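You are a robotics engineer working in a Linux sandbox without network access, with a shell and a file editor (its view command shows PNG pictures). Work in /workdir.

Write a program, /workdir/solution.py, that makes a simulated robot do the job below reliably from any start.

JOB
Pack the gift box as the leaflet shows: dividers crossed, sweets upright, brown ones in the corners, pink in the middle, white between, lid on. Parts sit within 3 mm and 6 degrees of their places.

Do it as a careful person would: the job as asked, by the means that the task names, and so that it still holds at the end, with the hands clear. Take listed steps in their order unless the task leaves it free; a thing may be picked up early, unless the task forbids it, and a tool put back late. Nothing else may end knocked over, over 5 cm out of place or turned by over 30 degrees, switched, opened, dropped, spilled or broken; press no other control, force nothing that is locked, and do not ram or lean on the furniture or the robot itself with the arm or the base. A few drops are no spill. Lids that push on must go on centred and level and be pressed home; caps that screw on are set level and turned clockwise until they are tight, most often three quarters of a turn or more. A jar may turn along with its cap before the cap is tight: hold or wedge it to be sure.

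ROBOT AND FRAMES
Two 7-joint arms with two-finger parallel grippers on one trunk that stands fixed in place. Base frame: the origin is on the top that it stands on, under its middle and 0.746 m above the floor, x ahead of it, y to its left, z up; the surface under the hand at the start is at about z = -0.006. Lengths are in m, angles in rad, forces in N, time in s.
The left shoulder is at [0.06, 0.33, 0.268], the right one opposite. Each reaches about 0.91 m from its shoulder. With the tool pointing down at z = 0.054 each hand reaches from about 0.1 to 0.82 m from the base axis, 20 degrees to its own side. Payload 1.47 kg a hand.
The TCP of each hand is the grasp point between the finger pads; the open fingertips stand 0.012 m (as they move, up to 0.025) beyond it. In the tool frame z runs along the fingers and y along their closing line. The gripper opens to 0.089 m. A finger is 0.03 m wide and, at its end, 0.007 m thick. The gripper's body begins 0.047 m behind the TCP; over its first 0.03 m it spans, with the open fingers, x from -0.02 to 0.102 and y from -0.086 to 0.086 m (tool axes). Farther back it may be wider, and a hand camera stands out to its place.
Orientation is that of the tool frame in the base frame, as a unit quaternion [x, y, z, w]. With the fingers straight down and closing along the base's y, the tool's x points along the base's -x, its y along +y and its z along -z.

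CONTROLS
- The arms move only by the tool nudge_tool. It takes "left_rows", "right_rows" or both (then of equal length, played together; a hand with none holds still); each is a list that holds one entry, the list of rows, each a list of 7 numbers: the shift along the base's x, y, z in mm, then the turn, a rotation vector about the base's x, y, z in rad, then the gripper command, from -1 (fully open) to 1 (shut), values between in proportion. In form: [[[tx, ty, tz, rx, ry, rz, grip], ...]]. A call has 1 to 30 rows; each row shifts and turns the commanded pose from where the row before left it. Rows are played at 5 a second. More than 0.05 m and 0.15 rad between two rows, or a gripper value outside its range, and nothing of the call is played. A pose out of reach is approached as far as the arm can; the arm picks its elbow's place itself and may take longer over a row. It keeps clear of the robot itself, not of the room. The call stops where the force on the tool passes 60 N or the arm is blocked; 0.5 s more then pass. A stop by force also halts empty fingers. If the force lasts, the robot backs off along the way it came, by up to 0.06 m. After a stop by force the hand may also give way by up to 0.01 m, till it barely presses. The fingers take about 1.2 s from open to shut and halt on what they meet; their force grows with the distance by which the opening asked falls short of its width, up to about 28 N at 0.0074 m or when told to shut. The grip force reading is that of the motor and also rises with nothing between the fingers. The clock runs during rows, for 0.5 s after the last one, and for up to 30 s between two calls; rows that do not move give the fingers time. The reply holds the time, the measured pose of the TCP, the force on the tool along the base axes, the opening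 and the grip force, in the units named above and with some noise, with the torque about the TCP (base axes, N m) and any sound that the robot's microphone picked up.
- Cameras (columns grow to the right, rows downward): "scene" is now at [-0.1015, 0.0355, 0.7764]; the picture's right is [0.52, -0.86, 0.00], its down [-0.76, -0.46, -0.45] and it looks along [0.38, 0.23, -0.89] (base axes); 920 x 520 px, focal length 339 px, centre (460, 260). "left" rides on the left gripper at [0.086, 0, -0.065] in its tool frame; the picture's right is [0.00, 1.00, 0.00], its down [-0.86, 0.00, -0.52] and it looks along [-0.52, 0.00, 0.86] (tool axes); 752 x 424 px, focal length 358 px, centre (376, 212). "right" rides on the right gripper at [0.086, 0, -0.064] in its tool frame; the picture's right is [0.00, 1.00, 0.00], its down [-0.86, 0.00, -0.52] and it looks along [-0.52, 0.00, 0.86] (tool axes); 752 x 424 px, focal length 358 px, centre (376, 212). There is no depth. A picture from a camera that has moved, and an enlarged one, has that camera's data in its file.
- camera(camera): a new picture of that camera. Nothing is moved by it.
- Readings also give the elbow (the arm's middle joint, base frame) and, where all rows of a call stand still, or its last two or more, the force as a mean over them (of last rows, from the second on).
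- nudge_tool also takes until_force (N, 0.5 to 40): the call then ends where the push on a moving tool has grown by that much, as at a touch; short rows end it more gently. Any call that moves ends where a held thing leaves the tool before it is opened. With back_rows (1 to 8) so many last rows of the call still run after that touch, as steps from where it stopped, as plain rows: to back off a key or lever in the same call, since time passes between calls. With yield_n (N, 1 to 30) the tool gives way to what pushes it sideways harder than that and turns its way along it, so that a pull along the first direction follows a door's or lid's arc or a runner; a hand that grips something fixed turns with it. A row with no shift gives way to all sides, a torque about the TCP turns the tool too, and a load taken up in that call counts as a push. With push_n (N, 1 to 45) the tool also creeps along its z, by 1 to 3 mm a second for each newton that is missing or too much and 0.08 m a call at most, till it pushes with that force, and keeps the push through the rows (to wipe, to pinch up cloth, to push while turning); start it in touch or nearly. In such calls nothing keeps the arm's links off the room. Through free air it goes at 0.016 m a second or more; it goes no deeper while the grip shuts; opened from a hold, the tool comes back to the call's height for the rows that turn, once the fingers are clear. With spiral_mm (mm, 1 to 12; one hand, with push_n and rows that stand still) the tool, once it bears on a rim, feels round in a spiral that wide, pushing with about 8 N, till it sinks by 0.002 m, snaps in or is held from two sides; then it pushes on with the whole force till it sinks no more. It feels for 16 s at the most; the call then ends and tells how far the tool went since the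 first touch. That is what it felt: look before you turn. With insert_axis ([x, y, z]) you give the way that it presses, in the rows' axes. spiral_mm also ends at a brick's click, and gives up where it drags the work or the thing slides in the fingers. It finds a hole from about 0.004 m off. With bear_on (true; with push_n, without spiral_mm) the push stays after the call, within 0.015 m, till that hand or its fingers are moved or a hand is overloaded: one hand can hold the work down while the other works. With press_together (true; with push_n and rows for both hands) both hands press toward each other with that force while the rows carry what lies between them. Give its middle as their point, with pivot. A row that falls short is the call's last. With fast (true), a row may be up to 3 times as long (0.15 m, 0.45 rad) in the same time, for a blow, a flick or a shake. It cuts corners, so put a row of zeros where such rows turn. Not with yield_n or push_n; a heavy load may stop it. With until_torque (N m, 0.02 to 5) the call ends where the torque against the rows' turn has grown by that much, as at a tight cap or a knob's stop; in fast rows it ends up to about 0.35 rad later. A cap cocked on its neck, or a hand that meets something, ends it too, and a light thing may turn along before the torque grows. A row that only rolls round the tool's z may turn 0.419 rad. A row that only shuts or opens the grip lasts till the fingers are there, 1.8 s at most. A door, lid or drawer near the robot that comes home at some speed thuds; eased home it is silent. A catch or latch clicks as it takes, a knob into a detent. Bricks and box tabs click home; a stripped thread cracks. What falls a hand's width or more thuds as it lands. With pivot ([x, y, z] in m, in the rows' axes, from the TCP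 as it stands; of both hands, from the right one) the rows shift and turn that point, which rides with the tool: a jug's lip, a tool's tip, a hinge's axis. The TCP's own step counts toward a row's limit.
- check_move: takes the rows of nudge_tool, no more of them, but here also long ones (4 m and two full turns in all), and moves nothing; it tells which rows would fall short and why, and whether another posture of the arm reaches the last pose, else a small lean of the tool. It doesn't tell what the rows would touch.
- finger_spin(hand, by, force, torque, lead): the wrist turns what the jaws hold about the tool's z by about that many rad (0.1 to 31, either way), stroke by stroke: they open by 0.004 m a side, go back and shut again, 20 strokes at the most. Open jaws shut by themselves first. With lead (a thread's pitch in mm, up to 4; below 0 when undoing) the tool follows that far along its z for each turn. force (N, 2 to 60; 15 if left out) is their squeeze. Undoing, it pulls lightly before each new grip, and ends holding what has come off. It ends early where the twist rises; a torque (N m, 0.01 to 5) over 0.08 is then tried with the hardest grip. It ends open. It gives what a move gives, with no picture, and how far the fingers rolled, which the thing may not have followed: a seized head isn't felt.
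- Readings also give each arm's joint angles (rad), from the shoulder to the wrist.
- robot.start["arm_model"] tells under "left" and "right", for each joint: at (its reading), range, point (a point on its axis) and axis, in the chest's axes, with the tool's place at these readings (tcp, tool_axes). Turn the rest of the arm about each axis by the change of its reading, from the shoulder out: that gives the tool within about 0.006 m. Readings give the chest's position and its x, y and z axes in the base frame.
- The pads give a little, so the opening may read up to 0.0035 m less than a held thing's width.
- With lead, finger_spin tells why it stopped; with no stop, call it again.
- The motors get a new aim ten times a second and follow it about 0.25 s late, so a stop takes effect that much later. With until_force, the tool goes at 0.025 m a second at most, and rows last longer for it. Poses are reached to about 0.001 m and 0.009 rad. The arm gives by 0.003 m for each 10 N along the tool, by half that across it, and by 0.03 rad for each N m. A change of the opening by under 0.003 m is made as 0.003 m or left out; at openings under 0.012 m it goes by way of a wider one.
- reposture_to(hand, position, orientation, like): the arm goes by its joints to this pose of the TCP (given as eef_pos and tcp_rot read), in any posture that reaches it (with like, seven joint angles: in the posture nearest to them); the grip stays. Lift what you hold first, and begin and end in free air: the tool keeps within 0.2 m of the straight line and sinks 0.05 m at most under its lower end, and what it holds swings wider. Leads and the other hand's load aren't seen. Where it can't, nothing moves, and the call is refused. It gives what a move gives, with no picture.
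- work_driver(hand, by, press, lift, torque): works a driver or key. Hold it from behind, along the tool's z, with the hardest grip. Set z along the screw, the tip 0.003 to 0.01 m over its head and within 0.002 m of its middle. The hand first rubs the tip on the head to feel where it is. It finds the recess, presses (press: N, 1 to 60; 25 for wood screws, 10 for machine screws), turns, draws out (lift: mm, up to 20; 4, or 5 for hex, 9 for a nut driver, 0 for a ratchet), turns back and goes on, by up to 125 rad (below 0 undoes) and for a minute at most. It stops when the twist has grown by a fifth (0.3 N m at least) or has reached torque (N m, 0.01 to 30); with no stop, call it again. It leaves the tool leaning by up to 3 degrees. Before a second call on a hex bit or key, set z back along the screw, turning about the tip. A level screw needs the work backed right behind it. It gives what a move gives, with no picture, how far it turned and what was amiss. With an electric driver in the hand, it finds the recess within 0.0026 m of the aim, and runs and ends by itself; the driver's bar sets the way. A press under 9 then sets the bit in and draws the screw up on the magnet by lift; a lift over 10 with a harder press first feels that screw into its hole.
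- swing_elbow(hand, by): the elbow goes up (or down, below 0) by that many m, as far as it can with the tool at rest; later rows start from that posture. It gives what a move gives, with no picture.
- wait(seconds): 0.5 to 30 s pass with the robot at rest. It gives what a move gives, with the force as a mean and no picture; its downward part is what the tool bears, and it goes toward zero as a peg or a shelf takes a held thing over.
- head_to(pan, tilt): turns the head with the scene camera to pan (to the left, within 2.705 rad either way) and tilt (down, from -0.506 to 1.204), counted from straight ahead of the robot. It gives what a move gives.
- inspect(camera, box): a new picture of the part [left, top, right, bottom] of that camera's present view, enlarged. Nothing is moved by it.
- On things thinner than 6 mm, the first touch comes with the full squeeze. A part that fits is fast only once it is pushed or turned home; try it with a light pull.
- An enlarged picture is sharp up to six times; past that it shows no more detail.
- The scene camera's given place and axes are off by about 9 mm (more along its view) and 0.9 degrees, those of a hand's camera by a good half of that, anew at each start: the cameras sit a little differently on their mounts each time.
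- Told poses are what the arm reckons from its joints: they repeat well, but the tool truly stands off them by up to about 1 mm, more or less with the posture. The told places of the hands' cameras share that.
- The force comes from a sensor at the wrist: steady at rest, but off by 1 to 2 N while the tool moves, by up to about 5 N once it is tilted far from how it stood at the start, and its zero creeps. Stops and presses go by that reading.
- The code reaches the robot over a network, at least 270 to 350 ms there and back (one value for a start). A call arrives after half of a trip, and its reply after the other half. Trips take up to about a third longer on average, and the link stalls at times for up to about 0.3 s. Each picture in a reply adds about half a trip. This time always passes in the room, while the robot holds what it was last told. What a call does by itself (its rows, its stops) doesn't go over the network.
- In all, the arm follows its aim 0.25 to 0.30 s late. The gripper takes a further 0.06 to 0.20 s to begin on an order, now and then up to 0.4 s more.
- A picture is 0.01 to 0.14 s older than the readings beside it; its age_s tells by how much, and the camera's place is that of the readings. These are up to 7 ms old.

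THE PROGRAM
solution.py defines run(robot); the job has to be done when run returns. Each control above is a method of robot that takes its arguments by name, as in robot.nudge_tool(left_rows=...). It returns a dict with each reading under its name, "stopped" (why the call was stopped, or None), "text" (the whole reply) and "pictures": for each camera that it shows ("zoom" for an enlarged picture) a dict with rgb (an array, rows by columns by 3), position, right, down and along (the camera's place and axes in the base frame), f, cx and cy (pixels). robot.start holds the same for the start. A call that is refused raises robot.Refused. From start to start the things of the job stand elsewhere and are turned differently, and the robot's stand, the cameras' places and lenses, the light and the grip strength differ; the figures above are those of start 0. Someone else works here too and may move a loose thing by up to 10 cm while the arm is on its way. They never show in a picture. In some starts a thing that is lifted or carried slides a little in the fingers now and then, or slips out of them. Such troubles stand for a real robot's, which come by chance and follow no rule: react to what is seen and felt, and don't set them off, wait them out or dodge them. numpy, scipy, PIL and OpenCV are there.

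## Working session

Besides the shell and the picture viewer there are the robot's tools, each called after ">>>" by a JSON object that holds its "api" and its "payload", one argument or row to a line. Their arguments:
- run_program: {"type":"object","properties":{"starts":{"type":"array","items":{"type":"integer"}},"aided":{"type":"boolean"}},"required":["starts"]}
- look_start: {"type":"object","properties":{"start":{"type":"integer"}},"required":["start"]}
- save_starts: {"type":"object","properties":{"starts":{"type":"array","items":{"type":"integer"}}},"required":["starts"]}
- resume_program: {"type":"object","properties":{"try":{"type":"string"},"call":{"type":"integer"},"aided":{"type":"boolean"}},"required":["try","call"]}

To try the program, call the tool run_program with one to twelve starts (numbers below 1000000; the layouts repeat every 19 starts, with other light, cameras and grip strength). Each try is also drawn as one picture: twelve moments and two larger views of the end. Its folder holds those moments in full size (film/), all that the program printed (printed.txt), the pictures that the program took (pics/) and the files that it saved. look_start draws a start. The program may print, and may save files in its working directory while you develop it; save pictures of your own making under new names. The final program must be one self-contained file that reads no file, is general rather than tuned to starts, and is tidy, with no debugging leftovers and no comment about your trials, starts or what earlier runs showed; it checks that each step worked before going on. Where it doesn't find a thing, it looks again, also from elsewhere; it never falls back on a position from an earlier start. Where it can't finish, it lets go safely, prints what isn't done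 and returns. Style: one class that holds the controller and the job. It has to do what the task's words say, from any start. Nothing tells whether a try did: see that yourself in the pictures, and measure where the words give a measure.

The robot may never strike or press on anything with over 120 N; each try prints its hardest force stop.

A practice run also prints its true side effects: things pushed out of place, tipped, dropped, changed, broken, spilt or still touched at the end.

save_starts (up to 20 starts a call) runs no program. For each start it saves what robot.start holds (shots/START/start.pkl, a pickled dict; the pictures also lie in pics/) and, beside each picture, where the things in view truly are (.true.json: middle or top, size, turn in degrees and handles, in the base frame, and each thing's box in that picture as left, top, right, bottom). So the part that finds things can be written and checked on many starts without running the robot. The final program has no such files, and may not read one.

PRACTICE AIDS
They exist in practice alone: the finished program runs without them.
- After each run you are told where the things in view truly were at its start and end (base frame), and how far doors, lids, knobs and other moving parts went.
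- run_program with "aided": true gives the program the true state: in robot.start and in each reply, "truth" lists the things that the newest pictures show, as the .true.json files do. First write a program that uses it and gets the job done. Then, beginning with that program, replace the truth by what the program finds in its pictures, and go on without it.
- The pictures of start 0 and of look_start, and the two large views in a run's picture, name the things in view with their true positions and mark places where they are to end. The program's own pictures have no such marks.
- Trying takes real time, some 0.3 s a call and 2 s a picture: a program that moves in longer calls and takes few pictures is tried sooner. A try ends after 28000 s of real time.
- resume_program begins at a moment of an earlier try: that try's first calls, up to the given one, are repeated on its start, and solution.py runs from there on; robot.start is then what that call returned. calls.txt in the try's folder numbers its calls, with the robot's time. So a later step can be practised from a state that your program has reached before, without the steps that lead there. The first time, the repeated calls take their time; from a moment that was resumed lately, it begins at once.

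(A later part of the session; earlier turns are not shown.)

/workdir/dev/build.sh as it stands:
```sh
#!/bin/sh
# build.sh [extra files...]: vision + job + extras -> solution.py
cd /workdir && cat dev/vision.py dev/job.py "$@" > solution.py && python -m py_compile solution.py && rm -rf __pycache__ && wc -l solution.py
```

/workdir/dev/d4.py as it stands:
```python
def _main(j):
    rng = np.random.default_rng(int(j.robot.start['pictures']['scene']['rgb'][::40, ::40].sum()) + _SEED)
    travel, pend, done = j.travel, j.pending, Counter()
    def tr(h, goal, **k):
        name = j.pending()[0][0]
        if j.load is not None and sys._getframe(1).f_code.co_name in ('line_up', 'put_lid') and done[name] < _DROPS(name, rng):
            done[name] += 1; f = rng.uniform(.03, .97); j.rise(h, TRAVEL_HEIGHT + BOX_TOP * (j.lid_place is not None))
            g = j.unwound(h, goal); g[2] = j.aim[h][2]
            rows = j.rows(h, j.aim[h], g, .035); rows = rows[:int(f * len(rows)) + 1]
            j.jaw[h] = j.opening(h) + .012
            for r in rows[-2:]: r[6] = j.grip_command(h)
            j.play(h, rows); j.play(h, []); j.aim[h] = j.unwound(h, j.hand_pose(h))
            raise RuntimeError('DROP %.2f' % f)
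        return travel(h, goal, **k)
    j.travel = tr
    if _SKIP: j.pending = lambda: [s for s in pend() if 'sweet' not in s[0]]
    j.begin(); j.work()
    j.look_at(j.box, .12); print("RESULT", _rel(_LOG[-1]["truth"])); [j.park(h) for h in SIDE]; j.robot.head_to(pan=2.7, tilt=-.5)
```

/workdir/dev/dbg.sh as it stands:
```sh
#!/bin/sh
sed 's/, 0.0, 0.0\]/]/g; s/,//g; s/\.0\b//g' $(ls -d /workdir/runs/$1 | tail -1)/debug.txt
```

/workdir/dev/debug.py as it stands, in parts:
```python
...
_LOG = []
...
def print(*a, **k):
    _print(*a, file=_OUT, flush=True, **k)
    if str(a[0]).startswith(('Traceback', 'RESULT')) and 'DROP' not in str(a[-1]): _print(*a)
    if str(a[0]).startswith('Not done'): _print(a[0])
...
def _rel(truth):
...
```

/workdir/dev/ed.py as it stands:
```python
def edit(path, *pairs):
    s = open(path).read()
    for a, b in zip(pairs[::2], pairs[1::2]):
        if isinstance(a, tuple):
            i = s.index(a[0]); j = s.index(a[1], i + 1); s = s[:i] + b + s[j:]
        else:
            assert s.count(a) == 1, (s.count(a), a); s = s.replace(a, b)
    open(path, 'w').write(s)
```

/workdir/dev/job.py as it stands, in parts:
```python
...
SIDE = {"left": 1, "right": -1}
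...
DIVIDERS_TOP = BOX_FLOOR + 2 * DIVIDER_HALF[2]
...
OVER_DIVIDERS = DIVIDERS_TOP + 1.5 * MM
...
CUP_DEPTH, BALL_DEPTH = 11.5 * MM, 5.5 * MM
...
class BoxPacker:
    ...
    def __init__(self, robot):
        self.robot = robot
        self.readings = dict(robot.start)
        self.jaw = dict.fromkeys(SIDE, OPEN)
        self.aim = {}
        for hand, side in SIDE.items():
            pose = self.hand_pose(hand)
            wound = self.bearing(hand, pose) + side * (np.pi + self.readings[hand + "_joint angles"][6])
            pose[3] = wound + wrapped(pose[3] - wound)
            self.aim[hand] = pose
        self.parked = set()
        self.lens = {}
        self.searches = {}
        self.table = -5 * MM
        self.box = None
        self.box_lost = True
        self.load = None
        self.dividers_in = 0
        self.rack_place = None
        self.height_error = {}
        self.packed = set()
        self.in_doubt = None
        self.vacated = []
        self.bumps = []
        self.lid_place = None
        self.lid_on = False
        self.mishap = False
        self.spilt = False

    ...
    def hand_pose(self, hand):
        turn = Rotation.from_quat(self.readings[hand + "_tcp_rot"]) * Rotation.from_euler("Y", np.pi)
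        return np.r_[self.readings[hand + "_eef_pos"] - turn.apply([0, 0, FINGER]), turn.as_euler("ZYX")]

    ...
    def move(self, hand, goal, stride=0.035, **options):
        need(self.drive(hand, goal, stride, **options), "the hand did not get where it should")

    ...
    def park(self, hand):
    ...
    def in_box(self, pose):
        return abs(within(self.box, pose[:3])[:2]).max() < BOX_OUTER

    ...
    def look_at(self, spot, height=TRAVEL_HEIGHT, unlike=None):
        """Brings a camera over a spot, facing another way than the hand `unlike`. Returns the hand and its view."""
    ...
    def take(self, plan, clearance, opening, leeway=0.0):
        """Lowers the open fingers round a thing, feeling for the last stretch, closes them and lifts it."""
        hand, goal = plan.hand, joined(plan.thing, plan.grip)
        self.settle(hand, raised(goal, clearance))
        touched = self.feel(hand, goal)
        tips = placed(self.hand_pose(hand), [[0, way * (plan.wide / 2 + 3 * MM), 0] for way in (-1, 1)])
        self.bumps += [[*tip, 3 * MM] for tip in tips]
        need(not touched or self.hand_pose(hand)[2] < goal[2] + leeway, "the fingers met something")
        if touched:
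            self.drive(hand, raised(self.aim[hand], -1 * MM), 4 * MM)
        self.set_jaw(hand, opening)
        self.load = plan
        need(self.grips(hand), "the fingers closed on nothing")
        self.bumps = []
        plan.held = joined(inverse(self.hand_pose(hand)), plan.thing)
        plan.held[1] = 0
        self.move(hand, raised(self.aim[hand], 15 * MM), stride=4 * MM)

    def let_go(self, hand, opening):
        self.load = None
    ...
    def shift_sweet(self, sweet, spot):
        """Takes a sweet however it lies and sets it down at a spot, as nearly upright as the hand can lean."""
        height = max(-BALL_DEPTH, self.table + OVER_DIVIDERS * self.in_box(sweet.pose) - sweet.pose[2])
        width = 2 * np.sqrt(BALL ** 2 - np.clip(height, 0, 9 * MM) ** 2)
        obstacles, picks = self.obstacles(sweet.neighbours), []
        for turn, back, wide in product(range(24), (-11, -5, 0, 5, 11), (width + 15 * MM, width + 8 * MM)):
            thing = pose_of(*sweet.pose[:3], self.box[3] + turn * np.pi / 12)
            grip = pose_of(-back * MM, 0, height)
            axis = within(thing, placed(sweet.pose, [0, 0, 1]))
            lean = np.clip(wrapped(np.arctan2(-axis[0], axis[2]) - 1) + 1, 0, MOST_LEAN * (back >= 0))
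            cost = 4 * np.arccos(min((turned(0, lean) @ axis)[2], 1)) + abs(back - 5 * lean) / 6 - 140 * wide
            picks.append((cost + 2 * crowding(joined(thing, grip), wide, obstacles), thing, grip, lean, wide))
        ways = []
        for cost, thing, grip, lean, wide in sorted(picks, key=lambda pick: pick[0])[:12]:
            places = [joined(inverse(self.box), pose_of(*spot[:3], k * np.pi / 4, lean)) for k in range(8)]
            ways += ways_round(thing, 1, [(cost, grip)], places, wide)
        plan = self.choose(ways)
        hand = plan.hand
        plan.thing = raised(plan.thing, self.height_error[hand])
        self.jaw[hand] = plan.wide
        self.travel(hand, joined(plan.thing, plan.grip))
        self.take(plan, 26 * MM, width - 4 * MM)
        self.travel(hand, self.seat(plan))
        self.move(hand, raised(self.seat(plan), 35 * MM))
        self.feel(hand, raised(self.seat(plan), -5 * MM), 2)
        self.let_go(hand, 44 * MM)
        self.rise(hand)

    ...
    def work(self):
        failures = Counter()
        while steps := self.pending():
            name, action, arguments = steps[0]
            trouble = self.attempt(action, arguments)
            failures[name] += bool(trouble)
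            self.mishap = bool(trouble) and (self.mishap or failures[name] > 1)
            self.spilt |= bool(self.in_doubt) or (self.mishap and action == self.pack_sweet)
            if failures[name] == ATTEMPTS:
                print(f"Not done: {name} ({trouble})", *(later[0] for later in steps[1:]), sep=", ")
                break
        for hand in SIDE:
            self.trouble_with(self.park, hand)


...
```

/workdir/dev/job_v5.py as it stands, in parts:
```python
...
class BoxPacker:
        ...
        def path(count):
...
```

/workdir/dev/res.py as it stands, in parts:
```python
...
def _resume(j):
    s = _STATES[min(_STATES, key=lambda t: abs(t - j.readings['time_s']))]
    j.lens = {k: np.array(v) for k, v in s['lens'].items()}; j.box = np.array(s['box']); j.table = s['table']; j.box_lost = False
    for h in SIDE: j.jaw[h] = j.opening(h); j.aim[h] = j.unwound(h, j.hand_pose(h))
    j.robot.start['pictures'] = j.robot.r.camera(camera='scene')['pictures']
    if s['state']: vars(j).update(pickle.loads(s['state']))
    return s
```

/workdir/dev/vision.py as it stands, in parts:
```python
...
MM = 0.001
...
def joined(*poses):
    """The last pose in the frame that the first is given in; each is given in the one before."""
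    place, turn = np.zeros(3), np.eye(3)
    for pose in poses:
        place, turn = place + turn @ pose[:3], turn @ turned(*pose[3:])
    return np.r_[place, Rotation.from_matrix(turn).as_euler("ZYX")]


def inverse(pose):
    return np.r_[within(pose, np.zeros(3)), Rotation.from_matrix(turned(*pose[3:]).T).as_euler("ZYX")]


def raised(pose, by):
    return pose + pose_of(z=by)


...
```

```bash
cd /workdir && sed -i 's/name = j.pending()\[0\]\[0\]/name = (j.pending() or [[""]])[0][0]/' dev/d4.py; for s in 32:250 56:286; do dev/dbg.sh 073_start${s%:*} | grep -v "look \|TRUTH\|measure_box\|>> rec\|>> take\|>> stand" | grep -B19 "call ${s#*:} it slip" | cut -c1-150; echo; done; echo; for d in runs/073_*; do echo "$(basename $d) drops $(grep -c DROP $d/debug.txt) shifts $(grep -c '>> shift' $d/debug.txt)"; done
```

```text
>> check_sweets [] call 196 t 436.3
  examined ('pink' [401.7 -84 15.1 81.7 100.2 0] 0.56 4) ('stra' [0.401 -0.086 0.014] 102)
>> free_spot [] call 207 t 448.2
>> shift_sweet [] call 210 t 454.7
  plan right [401.7 -84 15.1 -98.2] [-5 0 7.6 0] [34.4 -288.7 20.9 -96.8 49.8 0]
    settle [-0.1 0.3 0.2 -0.2] jaw 39.9/0.1
    jaw 21 -> 22/2
   STOPPED call 217 stopped in row 3 (right hand): the held thing left the tool; the commanded pose is now the measured one
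RESULT trouble check_sweets [] call 218 it slipped out of the fingers
    jaw 40 -> 39.9/0
>> check_sweets [] call 220 t 474.1
  examined None ('stra' [0.401 -0.086 0.014] 102)
  examined ('pink' [401.7 -84 14.1 74 92.1 0] 0.57 3) ('stra' [0.401 -0.086 0.014] 102)
>> free_spot [] call 239 t 495.5
>> shift_sweet [] call 242 t 501.9
  plan right [401.7 -84 14.1 -98.1] [-5 0 8.6 0] [33.9 -288.5 20.9 -96.9 49.8 0]
    settle [0.2 0.1 0.2 0.1 -0.1 -0.1] jaw 38.8/0
    jaw 19.6 -> 22/3.6
   STOPPED call 249 stopped in row 4 (right hand): the held thing left the tool; the commanded pose is now the measured one
RESULT trouble check_sweets [] call 250 it slipped out of the fingers

    jaw 44 -> 43.7/0.1
>> check_sweets [] call 236 t 502.9
  examined ('white' [289.1 43.5 16.1 117.2 120.8 0] 0.43 2) ('coco' [0.288 0.042 0.018] 122)
>> free_spot [] call 247 t 513
>> shift_sweet [] call 250 t 519.7
  plan right [289.1 43.5 16.1 -1.3] [0 0 10.1 0] [-151.2 -272.2 20.9 -58.7 49.8 0]
    settle [-0.4 -0 0.3 -0.3 -0.1 -0.2] jaw 38.4/0
    jaw 19 -> 20.4/3
   STOPPED call 259 stopped in row 4 (right hand): the held thing left the tool; the commanded pose is now the measured one
RESULT trouble check_sweets [] call 260 it slipped out of the fingers
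    jaw 38 -> 37.5/0
>> check_sweets [] call 262 t 544.6
  examined ('white' [291 44.9 17.6 92.5 133.3 0] 0.46 1) ('coco' [0.289 0.046 0.018] 122)
>> free_spot [] call 273 t 556.6
>> shift_sweet [] call 276 t 563.2
  plan right [291 44.9 17.6 -16.8] [0 0 8.6 0] [-149.9 -276.2 20.9 -58.2 49.8 0]
    settle [-0.9 -0.7 1 -0.2 -0.1 -0.1] jaw 38.4/0
    jaw 19.6 -> 22.4/10.7
   STOPPED call 285 stopped in row 4 (right hand): the held thing left the tool; the commanded pose is now the measured one
RESULT trouble check_sweets [] call 286 it slipped out of the fingers


073_start1 drops 1 shifts 1
073_start13 drops 1 shifts 1
073_start14 drops 1 shifts 1
073_start20 drops 1 shifts 1
073_start28 drops 1 shifts 3
073_start32 drops 1 shifts 10
073_start52 drops 1 shifts 3
073_start56 drops 1 shifts 10
073_start9 drops 1 shifts 2
073_start98 drops 1 shifts 5
```

```bash
cd /workdir && python - <<'E'
import sys; sys.path.insert(0,'dev')
from ed import edit
edit('dev/job.py', "        height = max(-BALL_DEPTH, self.table + OVER_DIVIDERS * self.in_box(sweet.pose) - sweet.pose[2])\n",
"        lowest = self.table + (DIVIDERS_TOP - 0.7 * MM) * self.in_box(sweet.pose)\n        height = max(-BALL_DEPTH, lowest - sweet.pose[2])\n",
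"self.take(plan, 26 * MM, width - 4 * MM)", "self.take(plan, 26 * MM, width - 4 * MM, 2 * MM)")
E
cat > dev/x5.py <<'E'
def _main(j):
    _resume(j); j.spilt = True; pend = j.pending; n = len(j.packed)
    j.pending = lambda: pend() if len(j.packed) <= n else []
    j.work(); j.look_at(j.box, .12); print('RESULT', _rel(_LOG[-1]['truth']))
    for h in SIDE: j.park(h)
    j.robot.head_to(pan=2.7, tilt=-.5)
E
python dev/mkres.py 073_start32:196 073_start56:236 && dev/build.sh dev/debug.py dev/res.py dev/x5.py
```

```text
runs/073_start32 196
runs/073_start56 236
1749 solution.py
```

>>> {"api": "resume_program", "payload": {
  "try": "073_start32",
  "call": 196,
  "aided": true
}}

```text
start 32: the program ran to its end; ended at 3574 s after 2036 calls; force stops 0; side effects: none; picture: runs/074_start32/film.png
truly, at the start (base frame, m): 
truly, at the end (base frame, m): gift box middle [0.388, -0.038, 0.015], turned 97.0 degrees; gold divider middle [0.364, -0.04, 0.01], turned -83.0 degrees; gold divider middle [0.412, -0.035, 0.01], turned -83.0 degrees; gold divider middle [0.385, -0.013, 0.01], turned 7.0 degrees; gold divider middle [0.391, -0.061, 0.01], turned 7.0 degrees; chocolate sweet middle [0.32, -0.274, 0.015], turned -160.0 degrees; chocolate sweet middle [0.375, -0.202, 0.015], turned -66.0 degrees; coconut sweet middle [0.384, -0.266, 0.015], turned -19.0 degrees; coconut sweet middle [0.392, -0.329, 0.015], turned 28.0 degrees; coconut sweet middle [0.447, -0.257, 0.015], turned 122.0 degrees; strawberry sweet middle [0.401, -0.086, 0.014], turned -155.0 degrees; gift box lid middle [0.234, 0.38, 0.016], turned -86.0 degrees
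RESULT trouble pack_sweet [(0, 0)] call 212 no pink sweet is to be seen
RESULT trouble pack_sweet [(0, 0)] call 413 no pink sweet is to be seen
RESULT trouble pack_sweet [(0, 0)] call 616 no pink sweet is to be seen
RESULT trouble pack_sweet [(0, 0)] call 816 no pink sweet is to be seen
RESULT trouble pack_sweet [(0, 0)] call 1018 no pink sweet is to be seen
RESULT trouble pack_sweet [(0, 0)] call 1221 no pink sweet is to be seen
RESULT trouble pack_sweet [(0, 0)] call 1423 no pink sweet is to be seen
RESULT trouble pack_sweet [(0, 0)] call 1625 no pink sweet is to be seen
RESULT trouble pack_sweet [(0, 0)] call 1826 no pink sweet is to be seen
RESULT trouble pack_sweet [(0, 0)] call 2026 no pink sweet is to be seen
Not done: pink sweet (0, 0) (no pink sweet is to be seen)
RESULT divi 0.9 z4; divi 0.2 z4; divi 1.2 z4 t180; divi 0.8 z4 t180; stra 7.2 z-4 t102
```

>>> {"api": "resume_program", "payload": {
  "try": "073_start56",
  "call": 236,
  "aided": true
}}

```text
start 56: the program ran to its end; ended at 626 s after 53 calls; force stops 0; side effects: none; picture: runs/075_start56/film.png
truly, at the start (base frame, m): 
truly, at the end (base frame, m): gift box middle [0.335, 0.046, 0.019], turned -76.0 degrees; gold divider middle [0.311, 0.041, 0.014], turned -76.0 degrees; gold divider middle [0.358, 0.052, 0.014], turned -76.0 degrees; gold divider middle [0.329, 0.07, 0.014], turned -166.0 degrees; gold divider middle [0.341, 0.023, 0.014], turned -166.0 degrees; chocolate sweet middle [0.248, -0.142, 0.018], turned 122.0 degrees; chocolate sweet middle [0.303, -0.137, 0.018], turned -97.0 degrees; coconut sweet middle [0.325, 0.092, 0.018], turned -91.0 degrees; coconut sweet middle [0.288, 0.042, 0.018], turned 31.0 degrees; coconut sweet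 middle [0.362, -0.162, 0.018], turned 44.0 degrees; coconut sweet middle [0.337, -0.221, 0.018], turned 91.0 degrees; strawberry sweet middle [0.336, 0.046, 0.018], turned 175.0 degrees; spiked wheel middle [0.216, -0.918, 0.006], turned -27.0 degrees
RESULT divi 1.1 z4; divi 0.3 z4; divi 0.7 z4 t180; divi 0.3 z4 t180; coco 1.7 z4; coco 7.6 z-7 t122; stra 1.0 z4
```

```bash
cd /workdir && python - <<'E'
import sys; sys.path.insert(0,'dev')
from ed import edit
edit('dev/job.py', "            self.spilt |= bool(self.in_doubt) or (self.mishap and action == self.pack_sweet)\n",
"            if self.mishap and action == self.pack_sweet:\n                self.in_doubt = arguments[0]\n            self.spilt |= bool(self.in_doubt)\n")
E
sed -i 's/j.spilt = True; pend/j.spilt = True; j.in_doubt = (1, 1); pend/' dev/x5.py; dev/build.sh dev/debug.py dev/res.py dev/x5.py
```

```text
1751 solution.py
```

>>> {"api": "resume_program", "payload": {
  "try": "073_start32",
  "call": 196,
  "aided": true
}}

```text
start 32: the program ran to its end; ended at 792 s after 225 calls; force stops 0; side effects: none; picture: runs/076_start32/film.png
truly, at the start (base frame, m): 
truly, at the end (base frame, m): gift box middle [0.399, -0.03, 0.015], turned 96.0 degrees; gold divider middle [0.376, -0.033, 0.01], turned -84.0 degrees; gold divider middle [0.424, -0.027, 0.01], turned -84.0 degrees; gold divider middle [0.402, -0.054, 0.01], turned 6.0 degrees; strawberry sweet middle [0.412, -0.082, 0.014], turned -148.0 degrees; sugar rose middle [0.108, 0.952, 0.024], turned 125.0 degrees; birthday candle middle [0.228, 0.961, 0.04], turned -85.0 degrees; sugar rose middle [0.104, 1.001, 0.024], turned 54.0 degrees; birthday candle middle [0.224, 1.011, 0.04], turned -85.0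 degrees; decoration block middle [0.162, 1.031, 0.011], turned -85.0 degrees
RESULT trouble check_sweets [] call 22 it slipped out of the fingers
RESULT trouble check_sweets [] call 45 it slipped out of the fingers
RESULT trouble check_sweets [] call 69 it slipped out of the fingers
RESULT trouble check_sweets [] call 89 it slipped out of the fingers
RESULT trouble check_sweets [] call 109 it slipped out of the fingers
RESULT trouble check_sweets [] call 129 it slipped out of the fingers
RESULT trouble check_sweets [] call 148 the fingers closed on nothing
RESULT trouble check_sweets [] call 172 it slipped out of the fingers
RESULT trouble check_sweets [] call 193 it slipped out of the fingers
RESULT trouble check_sweets [] call 214 it slipped out of the fingers
Not done: check of the sweets (it slipped out of the fingers)
RESULT divi 1.0 z4; divi 1.2 z4; divi 0.5 z4 t180; divi 0.5 z4 t180; stra 9.0 z-4 t102
```

>>> {"api": "resume_program", "payload": {
  "try": "073_start56",
  "call": 236,
  "aided": true
}}

```text
start 56: the program ran to its end; ended at 897 s after 198 calls; force stops 0; side effects: none; picture: runs/077_start56/film.png
truly, at the start (base frame, m): 
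truly, at the end (base frame, m): gift box middle [0.335, 0.048, 0.019], turned -77.0 degrees; gold divider middle [0.311, 0.043, 0.014], turned -77.0 degrees; gold divider middle [0.358, 0.054, 0.014], turned -77.0 degrees; gold divider middle [0.329, 0.072, 0.014], turned -167.0 degrees; gold divider middle [0.34, 0.025, 0.014], turned -167.0 degrees; chocolate sweet middle [0.303, -0.137, 0.018], turned -97.0 degrees; coconut sweet middle [0.324, 0.095, 0.018], turned -63.0 degrees; coconut sweet middle [0.362, -0.162, 0.018], turned 44.0 degrees; coconut sweet middle [0.337, -0.221, 0.018], turned 91.0 degrees; strawberry sweet middle [0.336, 0.048, 0.018], turned 174.0 degrees; spiked wheel middle [0.216, -0.918, 0.006], turned -27.0 degrees
RESULT trouble check_sweets [] call 29 it slipped out of the fingers
RESULT divi 0.7 z4; divi 0.7 z4; divi 0.9 z4 t180; divi 0.6 z4 t177; coco 0.3 z4; stra 1.0 z4
```

```bash
cd /workdir && dev/dbg.sh 076_start32 | grep "examined\|plan\|jaw .* ->\|touch\|STOPPED" | cut -c1-110 | head -24; echo; dev/dbg.sh 077_start56 | grep "examined\|plan\|jaw .* ->\|touch\|STOPPED\|TRUTH" | cut -c1-130 | head -34; grep -n "look [0-9]* call.*enlarged" runs/076_start32/debug.txt | head -2
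```

```text
  examined ('pink' [400.4 -84.6 16.2 74 92.1 0] 0.6 4) ('stra' [0.401 -0.086 0.014] 102)
  plan right [400.4 -84.6 16.2 -98.2] [-5 0 4.2 0] [6.5 -48 21.1 -96.8 49.8 0]
    jaw 23.9 -> 25.5/2.3
   STOPPED call 21 stopped in row 4 (right hand): the held thing left the tool; the commanded pose is now the 
    jaw 42.9 -> 43/0
  examined ('pink' [400.7 -85.5 12.6 74 92.1 0] 0.58 4) ('stra' [0.4 -0.086 0.014] 102)
  plan right [400.7 -85.5 12.6 -98.5] [-5 0 7.9 0] [7.7 -49.6 17.4 -96.5 49.8 0]
    jaw 20.6 -> 24.1/8.2
   STOPPED call 44 stopped in row 4 (right hand): the held thing left the tool; the commanded pose is now the 
    jaw 39.6 -> 39.5/0
  examined ('pink' [401.6 -83.6 14.7 81.7 100.2 0] 0.63 4) ('stra' [0.401 -0.086 0.014] 102)
  plan right [401.6 -83.6 14.7 -98.4] [-5 0 5.8 0] [3.8 -48.1 19.5 -96.6 49.8 0]
   touch call 65 [-0.5 0.3 -0.3] [0.7 0.2 0.6] [0 0.08 0]
    jaw 22.8 -> 24.5/5.3
   STOPPED call 68 stopped in row 4 (right hand): the held thing left the tool; the commanded pose is now the 
    jaw 41.8 -> 41.6/0
  examined ('pink' [402.7 -83.8 13.5 74 92.1 0] 0.59 4) ('stra' [0.401 -0.086 0.014] 102)
  plan right [402.7 -83.8 13.5 -98.9] [-5 0 7 0] [6.9 -49.8 18.3 -96.1 49.8 0]
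    jaw 21.7 -> 24.5/6.2
   STOPPED call 88 stopped in row 4 (right hand): the held thing left the tool; the commanded pose is now the 
    jaw 40.7 -> 39.9/0.1
  examined ('pink' [403.2 -82.8 15.3 81.7 100.2 0] 0.56 4) ('stra' [0.402 -0.085 0.014] 102)
  plan right [403.2 -82.8 15.3 -98.9] [-5 0 5.1 0] [8.3 -49.6 20.2 -96.1 49.8 0]
    jaw 23.3 -> 25.2/2.9

  examined ('white' [289.7 42.8 14.6 104.9 126.8 0] 0.47 2) ('coco' [0.288 0.042 0.018] 122)
  plan left [289.7 42.8 14.6 -1.4] [0 0 9.4 0] [-99.6 -310.5 20.9 31.4 49.8 0]
    jaw 19 -> 22.7/14.1
   STOPPED call 28 stopped in row 4 (left hand): the held thing left the tool; the commanded pose is now the measured one
    jaw 38 -> 38.1/0.1
   TRUTH divi 0.9 z4; divi 0.3 z4; divi 0.7 z4 t180; divi 0.3 z4 t180; coco 7.6 z-7 t122; stra 1 z4
  examined ('white' [290.4 33.2 20.6 91.1 73.9 0] 0.33 1) ('coco' [0.289 0.031 0.018] 82)
  plan left [290.4 33.2 20.6 13.3] [0 0 3.4 0] [-98.3 -311.6 20.9 -13.3]
    jaw 24.4 -> 30/15.9
   touch call 58 [1 -0.4 6.5] [-0.2 0.2 0.2] [-0.04 -0.05 0.01]
    jaw 44 -> 43.7/0
  examined ('white' [313.6 -272.9 18.8 74 92.1 0] 0.64 5) ('coco' [0.312 -0.274 0.018] 103)
  plan right [313.6 -272.9 18.8 -106.7] [-5 0 -5.5 0] [-98.3 -311.6 20.9 -103.3 49.8 0]
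    jaw 25.2 -> 31.1/22.9
   touch call 82 [0.6 0 9.4] [0.4 -0.3 0.6] [-0.03 0.05 -0.01]
    jaw 44 -> 44/0
  examined ('white' [312.1 -259.1 17.6 97.2 117.3 0] 0.64 5) ('coco' [0.313 -0.26 0.018] 123)
  plan right [312.1 -259.1 17.6 -106.7] [-5 0 -5.5 0] [-98.3 -311.6 20.9 -103.3 49.8 0]
    jaw 25.2 -> 31.1/17
   touch call 105 [-0.2 0.3 5.1] [0.6 -0.5 0.8] [-0.03 0.08 0.02]
    jaw 44 -> 44/0
  examined ('white' [309.8 -278.4 21.1 103.4 68.6 0] 0.69 5) ('coco' [0.309 -0.281 0.019] 73)
  plan right [309.8 -278.4 21.1 -76.7] [-5 0 -5.5 0] [-98.3 -311.6 20.9 -58.3 49.8 0]
    jaw 25.2 -> 31.1/17
   touch call 125 [-0.2 0.1 10.9] [0.5 0 1] [-0.09 0.1 0]
    jaw 44 -> 44/0.1
  examined ('white' [320.6 -285.8 19.7 0] 0.66 5) ('coco' [0.32 -0.286 0.018] 0)
  examined None ('stra' [0.336 0.048 0.018] 0)
   TRUTH divi 0.7 z4; divi 0.7 z4; divi 0.9 z4 t180; divi 0.6 z4 t177; stra 1 z4
  examined ('white' [278.5 -196.2 20.2 0] 0.62 7) ('coco' [0.278 -0.196 0.018] 0)
  plan right [278.5 -196.2 20.2 120] [-0 0 -11.5 180] [0 48 20.6 90]
  plan right [278.3 -195.3 20.2 120] [-0 0 -11.5 180] [0 48 20.6 90]
    jaw 27 -> 31.6/13.4
    jaw 35 -> 35.3/0
```

```bash
cd /workdir && python - <<'E'
import sys; sys.path.insert(0,'dev')
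from ed import edit
edit('dev/job.py', """        self.bumps = []
        plan.held = joined(inverse(self.hand_pose(hand)), plan.thing)
        plan.held[1] = 0
        self.move(hand, raised(self.aim[hand], 15 * MM), stride=4 * MM)
""", """        plan.held = joined(inverse(self.hand_pose(hand)), plan.thing)
        plan.held[1] = 0
        self.move(hand, raised(self.aim[hand], 15 * MM), stride=4 * MM)
        self.bumps = []
""")
E
dev/build.sh dev/debug.py dev/res.py dev/x5.py
```

```text
1751 solution.py
```

>>> {"api": "resume_program", "payload": {
  "try": "073_start32",
  "call": 196,
  "aided": true
}}

```text
start 32: the program ran to its end; ended at 848 s after 256 calls; force stops 0; side effects: none; picture: runs/078_start32/film.png
truly, at the start (base frame, m): 
truly, at the end (base frame, m): gift box middle [0.399, -0.032, 0.015], turned 100.0 degrees; gold divider middle [0.375, -0.037, 0.01], turned -80.0 degrees; gold divider middle [0.422, -0.028, 0.01], turned -80.0 degrees; gold divider middle [0.403, -0.056, 0.01], turned 10.0 degrees; strawberry sweet middle [0.413, -0.081, 0.014], turned -143.0 degrees; sugar rose middle [0.108, 0.952, 0.024], turned 125.0 degrees; birthday candle middle [0.228, 0.961, 0.04], turned -85.0 degrees; sugar rose middle [0.104, 1.001, 0.024], turned 54.0 degrees; birthday candle middle [0.224, 1.011, 0.04], turned -85.0 degrees; decoration block middle [0.162, 1.031, 0.011], turned -85.0 degrees
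RESULT trouble check_sweets [] call 21 it slipped out of the fingers
RESULT trouble check_sweets [] call 42 it slipped out of the fingers
RESULT trouble check_sweets [] call 65 it slipped out of the fingers
RESULT trouble check_sweets [] call 88 it slipped out of the fingers
RESULT trouble check_sweets [] call 111 it slipped out of the fingers
RESULT trouble check_sweets [] call 157 it slipped out of the fingers
RESULT trouble check_sweets [] call 178 it slipped out of the fingers
RESULT trouble check_sweets [] call 199 the fingers closed on nothing
RESULT trouble check_sweets [] call 222 it slipped out of the fingers
RESULT trouble check_sweets [] call 245 it slipped out of the fingers
Not done: check of the sweets (it slipped out of the fingers)
RESULT divi 0.9 z4; divi 0.7 z4; divi 0.7 z4 t180; divi 0.4 z4 t180; stra 5.9 z-4 t102
```

>>> {"api": "look_start", "payload": {
  "start": 1
}}

```text
time_s: 0.0
left_eef_pos: [0.4508, 0.1054, 0.2631]
left_tcp_rot: [0.001, 1.0, 0.002, 0.001]
left_ft_force: [0.0, 0.0, 0.0]
left_moment: [0.0, 0.0, 0.0]
left_opening: 0.0889
left_grasp_force: 0.1
left_joint angles: [0.515, -0.084, 0.009, 2.032, -0.003, 1.194, -2.62]
left_elbow: [0.0841, 0.3159, 0.5641]
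right_eef_pos: [0.4206, -0.1918, 0.2564]
right_tcp_rot: [-0.001, 1.0, 0.0, 0.0]
right_ft_force: [0.0, 0.0, 0.0]
right_moment: [0.0, 0.0, 0.0]
right_opening: 0.0889
right_grasp_force: 0.0
right_joint angles: [1.154, -0.398, -0.691, 2.255, -0.267, 1.211, -2.545]
right_elbow: [0.06, -0.4129, 0.5539]
chest position: [0.0001, 0.0, 0.2681]
chest axes: [[1.0, 0.0004, 0.0], [-0.0004, 1.0, 0.0], [0.0, 0.0, 1.0]]
head pan, tilt: [0.26, 1.051]
pictures: runs/079_start1/pics/000_scene.png, runs/079_start1/pics/000_right.png, runs/079_start1/pics/000_left.png
```

```bash
cd /workdir && python - <<'E'
import pickle,glob
seen={}
for f in sorted(glob.glob('runs/0*/log.pkl')):
    s=int(f.split('start')[1].split('/')[0])%19
    if s in seen: continue
    try: L=pickle.load(open(f,'rb'))
    except Exception: continue
    for e in L[:12]:
        b=[t for t in (e.get('truth') or []) if t['name']=='gift box']
        if b: seen[s]=b[0]; break
print({s:seen[s]['yaw'] for s in sorted(seen)}); print(seen[1]); print(seen[0])
E
```

```text
Traceback (most recent call last):
  File "<stdin>", line 9, in <module>
AttributeError: 'tuple' object has no attribute 'get'
```

View /workdir/runs/079_start1/pics/000_left.png

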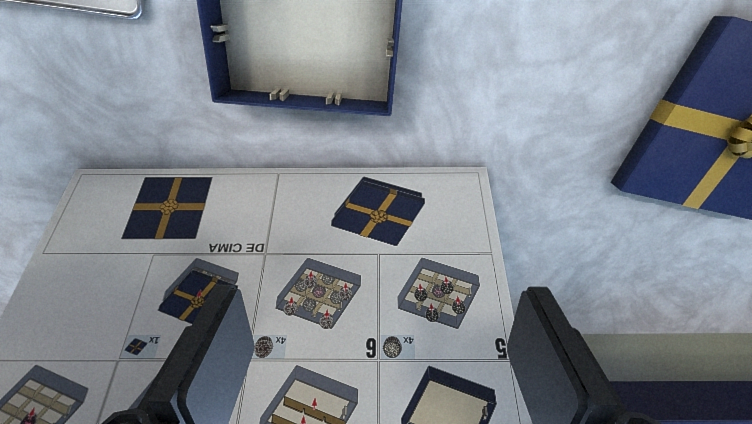

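```bash
cd /workdir && python - <<'E'
import pickle,glob,json
seen={}
for f in sorted(glob.glob('runs/0[4-7]*/log.pkl')):
    s=int(f.split('start')[1].split('/')[0])%19
    if s in seen: continue
    try:
        L=pickle.load(open(f,'rb'))
        for e in L[:12]:
            b=[t for t in (e.get('truth') or []) if t['name']=='gift box']
            if b: seen[s]=b[0]; break
    except Exception: continue
print({s:seen[s]['yaw'] for s in sorted(seen)}); print(seen[1]); print(seen[0])
E
```

```text
{0: -93.0, 1: -4.0, 2: -86.0, 3: 101.0, 4: -81.0, 5: -94.0, 6: -106.0, 7: -93.0, 8: -123.0, 9: -74.0, 10: -83.0, 11: -92.0, 12: 85.0, 13: 97.0, 14: -95.0, 15: -84.0, 16: -82.0, 17: -80.0, 18: -76.0}
{'name': 'gift box', 'centre': [0.364, 0.045, 0.016], 'size': [0.15, 0.15, 0.04], 'yaw': -4.0, 'tilt': 0, 'foot_top_z': [-0.004, 0.036]}
{'name': 'gift box', 'centre': [0.38, 0.161, 0.014], 'size': [0.15, 0.15, 0.04], 'yaw': -93.0, 'tilt': 0, 'foot_top_z': [-0.006, 0.034]}
```

```bash
cd /workdir && tail -8 runs/070_start199/calls.txt | cut -c1-120; cat > solution.py <<'E'
def run(robot):
    robot.nudge_tool(left_rows=[[[0, 0, 20, 0, 0, 0, -0.35]] * 4])
E
```

```text
587 1150.2 s nudge_tool
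588 1150.5 s camera
589 1152.7 s nudge_tool
590 1155.6 s nudge_tool
591 1155.9 s camera
592 1157.7 s nudge_tool
593 1164.6 s nudge_tool
594 1165.7 s nudge_tool
```

>>> {"api": "resume_program", "payload": {
  "try": "070_start199",
  "call": 591
}}

```text
start 199: the program ran to its end; ended at 1158 s after 1 calls; force stops 0; side effects: none; picture: runs/080_start199/film.png
truly, at the start (base frame, m): 
truly, at the end (base frame, m): gift box middle [0.305, 0.021, 0.013], turned -74.0 degrees; gift box lid middle [0.303, 0.022, 0.038], turned 16.0 degrees; slotted board middle [0.372, 0.221, 0.001], turned -98.0 degrees; steel sweet tray middle [0.294, -0.22, -0.003], turned -102.0 degrees; leaflet middle [0.629, -0.067, 0.126], turned -95.0 degrees; spiked wheel middle [0.309, -0.961, 0.0], turned -23.0 degrees
```

```bash
cd /workdir && cat > solution.py <<'E'
def run(robot):
    robot.nudge_tool(left_rows=[[[0, 0, 0, 0, 0, 0, -0.35]]])
E
```

```text
(no output)
```

>>> {"api": "resume_program", "payload": {
  "try": "070_start199",
  "call": 591
}}

```text
start 199: the program ran to its end; ended at 1157 s after 1 calls; force stops 0; side effects: none; picture: runs/081_start199/film.png
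truly, at the start (base frame, m): 
truly, at the end (base frame, m): gift box middle [0.305, 0.021, 0.013], turned -74.0 degrees; gift box lid middle [0.303, 0.022, 0.038], turned 16.0 degrees; slotted board middle [0.372, 0.221, 0.001], turned -98.0 degrees; steel sweet tray middle [0.294, -0.22, -0.003], turned -102.0 degrees; leaflet middle [0.629, -0.067, 0.126], turned -95.0 degrees; spiked wheel middle [0.309, -0.961, 0.0], turned -23.0 degrees
```

```bash
cd /workdir; dev/build.sh dev/debug.py
```

```text
1736 solution.py
```

>>> {"api": "run_program", "payload": {
  "starts": [209,210,212,215,222,223,227,229,231,237,241,242]
}}

```text
start 209: the program ran to its end; ended at 1398 s after 686 calls; force stops 0; side effects: none; picture: runs/082_start209/film.png
truly, at the start (base frame, m): gift box middle [0.38, 0.161, 0.014], turned -93.0 degrees; gold divider middle [0.285, 0.313, 0.011], turned -55.0 degrees; gold divider middle [0.322, 0.339, 0.011], turned -55.0 degrees; gold divider middle [0.359, 0.365, 0.011], turned -55.0 degrees; gold divider middle [0.395, 0.391, 0.011], turned -55.0 degrees; chocolate sweet middle [0.15, -0.044, 0.014], turned 161.0 degrees; chocolate sweet middle [0.167, -0.105, 0.014], turned -152.0 degrees; chocolate sweet middle [0.185, -0.167, 0.014], turned -105.0 degrees; chocolate sweet middle [0.211, -0.026, 0.014], turned -58.0 degrees; coconut sweet middle [0.229, -0.088, 0.014], turned -11.0 degrees; coconut sweet middle [0.246, -0.15, 0.014], turned 36.0 degrees; coconut sweet middle [0.273, -0.009, 0.014], turned 83.0 degrees; coconut sweet middle [0.29, -0.071, 0.014], turned 130.0 degrees; strawberry sweet middle [0.308, -0.132, 0.014], turned 177.0 degrees; gift box lid middle [0.291, 0.576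, 0.015], turned 93.0 degrees; leaflet middle [0.602, 0.008, 0.127], turned -83.0 degrees
truly, at the end (base frame, m): gift box middle [0.381, 0.161, 0.014], turned -92.0 degrees; gold divider middle [0.358, 0.162, 0.009], turned -92.0 degrees; gold divider middle [0.405, 0.161, 0.009], turned -92.0 degrees; gold divider middle [0.382, 0.185, 0.009], turned -2.0 degrees; gold divider middle [0.381, 0.137, 0.009], turned -2.0 degrees; chocolate sweet middle [0.43, 0.207, 0.014], turned -152.0 degrees; chocolate sweet middle [0.335, 0.21, 0.014], turned -170.0 degrees; coconut sweet middle [0.383, 0.21, 0.014], turned 74.0 degrees; coconut sweet middle [0.429, 0.159, 0.014], turned 35.0 degrees; strawberry sweet middle [0.382, 0.16, 0.014], turned 173.0 degrees; gift box lid middle [0.381, 0.161, 0.039], turned 88.0 degrees; spiked wheel middle [0.32, -0.868, 0.001], turned -22.0 degrees; slotted board middle [0.341, 0.353, 0.002], turned -55.0 degrees
RESULT trouble pack_sweet [(1, 0)] call 270 the fingers met something

start 210: the program ran to its end; ended at 1171 s after 633 calls; force stops 0; side effects: none; picture: runs/082_start210/film.png
truly, at the start (base frame, m): 
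truly, at the end (base frame, m): gift box middle [0.364, 0.045, 0.016], turned -4.0 degrees; gold divider middle [0.34, 0.046, 0.011], turned -94.0 degrees; gold divider middle [0.388, 0.043, 0.011], turned -94.0 degrees; gold divider middle [0.366, 0.068, 0.011], turned 176.0 degrees; gold divider middle [0.362, 0.021, 0.011], turned 176.0 degrees; chocolate sweet middle [0.313, 0.001, 0.015], turned 146.0 degrees; coconut sweet middle [0.317, 0.048, 0.015], turned -39.0 degrees; coconut sweet middle [0.36, -0.004, 0.015], turned 12.0 degrees; gift box lid middle [0.365, 0.045, 0.04], turned 86.0 degrees; spiked wheel middle [0.334, -0.941, 0.003], turned -21.0 degrees
RESULT trouble pack_sweet [(-1, -1)] call 478 it is not where it was seen
RESULT trouble pack_sweet [(-1, -1)] call 532 the fingers met something

start 212: the program ran to its end; ended at 1247 s after 662 calls; force stops 0; side effects: none; picture: runs/082_start212/film.png
truly, at the start (base frame, m): 
truly, at the end (base frame, m): gift box middle [0.366, 0.001, 0.018], turned 102.0 degrees; gold divider middle [0.342, -0.003, 0.013], turned -79.0 degrees; gold divider middle [0.389, 0.006, 0.013], turned -79.0 degrees; gold divider middle [0.362, 0.025, 0.013], turned -168.0 degrees; chocolate sweet middle [0.404, 0.057, 0.018], turned -123.0 degrees; chocolate sweet middle [0.309, 0.039, 0.018], turned -135.0 degrees; coconut sweet middle [0.357, 0.048, 0.018], turned -89.0 degrees; coconut sweet middle [0.414, 0.01, 0.018], turned 21.0 degrees; coconut sweet middle [0.32, -0.007, 0.018], turned 99.0 degrees; strawberry sweet middle [0.366, 0.002, 0.018], turned 103.0 degrees; gift box lid middle [0.365, 0.001, 0.043], turned -79.0 degrees
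RESULT trouble pack_divider [3] call 135 it is not where it was seen
RESULT trouble pack_sweet [(0, 1)] call 225 the fingers closed on nothing

start 215: the program ran to its end; ended at 1092 s after 561 calls; force stops 0; side effects: none; picture: runs/082_start215/film.png
truly, at the start (base frame, m): gift box middle [0.271, 0.011, 0.019], turned -106.0 degrees; gold divider middle [0.191, 0.21, 0.016], turned -93.0 degrees; gold divider middle [0.236, 0.208, 0.016], turned -93.0 degrees; gold divider middle [0.281, 0.205, 0.016], turned -93.0 degrees; gold divider middle [0.326, 0.202, 0.016], turned -93.0 degrees; chocolate sweet middle [0.19, -0.175, 0.019], turned 148.0 degrees; chocolate sweet middle [0.194, -0.239, 0.019], turned -165.0 degrees; chocolate sweet middle [0.197, -0.303, 0.019], turned -118.0 degrees; chocolate sweet middle [0.254, -0.172, 0.019], turned -71.0 degrees; coconut sweet middle [0.258, -0.235, 0.019], turned -24.0 degrees; coconut sweet middle [0.261, -0.299, 0.019], turned 23.0 degrees; coconut sweet middle [0.318, -0.168, 0.019], turned 70.0 degrees; coconut sweet middle [0.322, -0.232, 0.019], turned 117.0 degrees; strawberry sweet middle [0.325, -0.296, 0.019], turned 164.0 degrees; gift box lid middle [0.325, 0.459, 0.02], turned -175.0 degrees; leaflet middle [0.553, -0.078, 0.132], turned -83.0 degrees
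truly, at the end (base frame, m): gift box middle [0.272, 0.012, 0.019], turned -106.0 degrees; gold divider middle [0.249, 0.019, 0.014], turned -106.0 degrees; gold divider middle [0.295, 0.006, 0.014], turned -106.0 degrees; gold divider middle [0.279, 0.036, 0.014], turned -16.0 degrees; gold divider middle [0.266, -0.011, 0.014], turned -16.0 degrees; chocolate sweet middle [0.332, 0.045, 0.019], turned 178.0 degrees; coconut sweet middle [0.319, -0.001, 0.019], turned 86.0 degrees; coconut sweet middle [0.285, 0.058, 0.019], turned 71.0 degrees; strawberry sweet middle [0.272, 0.011, 0.019], turned 180.0 degrees; gift box lid middle [0.272, 0.012, 0.044], turned -106.0 degrees; birthday candle middle [0.199, 0.986, 0.044], turned -86.0 degrees; birthday candle middle [0.195, 1.035, 0.044], turned -86.0 degrees; spiked wheel middle [0.345, -0.979, 0.006], turned -18.0 degrees

start 222: the program ran to its end; ended at 1001 s after 521 calls; force stops 0; side effects: none; picture: runs/082_start222/film.png
truly, at the start (base frame, m): 
truly, at the end (base frame, m): gift box middle [0.385, -0.036, 0.015], turned 96.0 degrees; gold divider middle [0.361, -0.038, 0.01], turned -84.0 degrees; gold divider middle [0.409, -0.033, 0.01], turned -84.0 degrees; gold divider middle [0.383, -0.012, 0.01], turned 6.0 degrees; chocolate sweet middle [0.428, 0.018, 0.015], turned -16.0 degrees; coconut sweet middle [0.382, 0.012, 0.015], turned -41.0 degrees; coconut sweet middle [0.433, -0.032, 0.015], turned 82.0 degrees; strawberry sweet middle [0.386, -0.035, 0.015], turned 112.0 degrees; gift box lid middle [0.384, -0.036, 0.04], turned -174.0 degrees; birthday candle middle [0.228, 0.961, 0.04], turned -85.0 degrees; decoration block middle [0.162,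 1.031, 0.011], turned -85.0 degrees

start 223: the program ran to its end; ended at 1019 s after 503 calls; force stops 0; side effects: none; picture: runs/082_start223/film.png
truly, at the start (base frame, m): 
truly, at the end (base frame, m): gift box middle [0.34, -0.008, 0.013], turned -95.0 degrees; gold divider middle [0.364, -0.01, 0.008], turned -95.0 degrees; gold divider middle [0.342, 0.016, 0.008], turned -5.0 degrees; chocolate sweet middle [0.392, 0.035, 0.012], turned -154.0 degrees; coconut sweet middle [0.345, 0.039, 0.012], turned -52.0 degrees; coconut sweet middle [0.388, -0.013, 0.012], turned 116.0 degrees; strawberry sweet middle [0.34, -0.009, 0.012], turned -171.0 degrees; gift box lid middle [0.341, -0.008, 0.037], turned 176.0 degrees; spiked wheel middle [0.24, -0.994, 0.0], turned -27.0 degrees

start 227: the program ran to its end; ended at 1075 s after 575 calls; force stops 0; side effects: none; picture: runs/082_start227/film.png
truly, at the start (base frame, m): 
truly, at the end (base frame, m): gift box middle [0.338, 0.044, 0.019], turned -74.0 degrees; gold divider middle [0.314, 0.037, 0.014], turned -74.0 degrees; gold divider middle [0.36, 0.051, 0.014], turned -74.0 degrees; gold divider middle [0.33, 0.067, 0.014], turned -164.0 degrees; chocolate sweet middle [0.278, 0.076, 0.018], turned -172.0 degrees; chocolate sweet middle [0.371, 0.104, 0.018], turned -41.0 degrees; coconut sweet middle [0.384, 0.057, 0.018], turned -30.0 degrees; coconut sweet middle [0.29, 0.03, 0.018], turned 58.0 degrees; coconut sweet middle [0.324, 0.09, 0.018], turned 82.0 degrees; strawberry sweet middle [0.338, 0.042, 0.018], turned -179.0 degrees; gift box lid middle [0.336, 0.045, 0.043], turned -74.0 degrees; spiked wheel middle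 [0.216, -0.918, 0.006], turned -27.0 degrees

start 229: the program ran to its end; ended at 1015 s after 537 calls; force stops 0; side effects: none; picture: runs/082_start229/film.png
truly, at the start (base frame, m): 
truly, at the end (base frame, m): gift box middle [0.363, 0.046, 0.016], turned -4.0 degrees; gold divider middle [0.339, 0.048, 0.011], turned -94.0 degrees; gold divider middle [0.387, 0.044, 0.011], turned -94.0 degrees; gold divider middle [0.364, 0.07, 0.011], turned 176.0 degrees; chocolate sweet middle [0.318, 0.097, 0.015], turned 138.0 degrees; chocolate sweet middle [0.414, 0.091, 0.015], turned -93.0 degrees; coconut sweet middle [0.411, 0.043, 0.015], turned 42.0 degrees; coconut sweet middle [0.366, 0.093, 0.015], turned 101.0 degrees; strawberry sweet middle [0.363, 0.046, 0.015], turned -178.0 degrees; gift box lid middle [0.363, 0.046, 0.04], turned 86.0 degrees; spiked wheel middle [0.334, -0.941, 0.003], turned -21.0 degrees

start 231: the program ran to its end; ended at 1114 s after 569 calls; force stops 0; side effects: none; picture: runs/082_start231/film.png
truly, at the start (base frame, m): 
truly, at the end (base frame, m): gift box middle [0.366, 0.002, 0.018], turned 101.0 degrees; gold divider middle [0.343, -0.003, 0.013], turned -79.0 degrees; gold divider middle [0.39, 0.007, 0.013], turned -79.0 degrees; gold divider middle [0.362, 0.026, 0.013], turned -169.0 degrees; chocolate sweet middle [0.405, 0.058, 0.018], turned -117.0 degrees; chocolate sweet middle [0.31, 0.039, 0.018], turned -86.0 degrees; coconut sweet middle [0.357, 0.049, 0.018], turned -59.0 degrees; coconut sweet middle [0.414, 0.012, 0.018], turned 67.0 degrees; coconut sweet middle [0.319, -0.006, 0.018], turned 115.0 degrees; strawberry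 sweet middle [0.365, 0.002, 0.018], turned 102.0 degrees; gift box lid middle [0.366, 0.002, 0.043], turned -79.0 degrees; birthday candle middle [0.206, 1.037, 0.043], turned -84.0 degrees

start 237: the program ran to its end; ended at 1034 s after 552 calls; force stops 0; side effects: none; picture: runs/082_start237/film.png
truly, at the start (base frame, m): 
truly, at the end (base frame, m): gift box middle [0.305, 0.021, 0.013], turned -74.0 degrees; gold divider middle [0.282, 0.015, 0.008], turned -74.0 degrees; gold divider middle [0.328, 0.028, 0.008], turned -74.0 degrees; gold divider middle [0.298, 0.044, 0.008], turned -164.0 degrees; chocolate sweet middle [0.336, 0.079, 0.013], turned -137.0 degrees; coconut sweet middle [0.351, 0.034, 0.013], turned -3.0 degrees; coconut sweet middle [0.291, 0.066, 0.013], turned 35.0 degrees; strawberry sweet middle [0.305, 0.022, 0.013], turned 104.0 degrees; gift box lid middle [0.304, 0.021, 0.038], turned 16.0 degrees; spiked wheel middle [0.309, -0.961, 0.0], turned -23.0 degrees; sugar rose middle [0.216, 1.01, 0.022], turned 119.0 degrees

start 241: the program ran to its end; ended at 1022 s after 538 calls; force stops 0; side effects: none; picture: runs/082_start241/film.png
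truly, at the start (base frame, m): 
truly, at the end (base frame, m): gift box middle [0.386, -0.035, 0.015], turned 97.0 degrees; gold divider middle [0.362, -0.038, 0.01], turned -83.0 degrees; gold divider middle [0.41, -0.032, 0.01], turned -83.0 degrees; gold divider middle [0.383, -0.011, 0.01], turned 7.0 degrees; chocolate sweet middle [0.428, 0.018, 0.015], turned -19.0 degrees; coconut sweet middle [0.38, 0.011, 0.015], turned -42.0 degrees; coconut sweet middle [0.433, -0.029, 0.015], turned -25.0 degrees; strawberry sweet middle [0.386, -0.033, 0.015], turned 112.0 degrees; gift box lid middle [0.386, -0.036, 0.04], turned -173.0 degrees; decoration block middle [0.162, 1.031, 0.011], turned -85.0 degrees

start 242: the program ran to its end; ended at 1075 s after 517 calls; force stops 0; side effects: none; picture: runs/082_start242/film.png
truly, at the start (base frame, m): 
truly, at the end (base frame, m): gift box middle [0.34, -0.01, 0.013], turned -95.0 degrees; gold divider middle [0.364, -0.012, 0.008], turned -95.0 degrees; gold divider middle [0.342, 0.014, 0.008], turned -5.0 degrees; chocolate sweet middle [0.392, 0.034, 0.012], turned -152.0 degrees; coconut sweet middle [0.344, 0.037, 0.012], turned 40.0 degrees; coconut sweet middle [0.388, -0.014, 0.012], turned 116.0 degrees; strawberry sweet middle [0.341, -0.009, 0.012], turned -168.0 degrees; gift box lid middle [0.34, -0.01, 0.037], turned 175.0 degrees; spiked wheel middle [0.24, -0.994, 0.0], turned -27.0 degrees
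RESULT trouble pack_divider [1] call 80 the fingers met something
```

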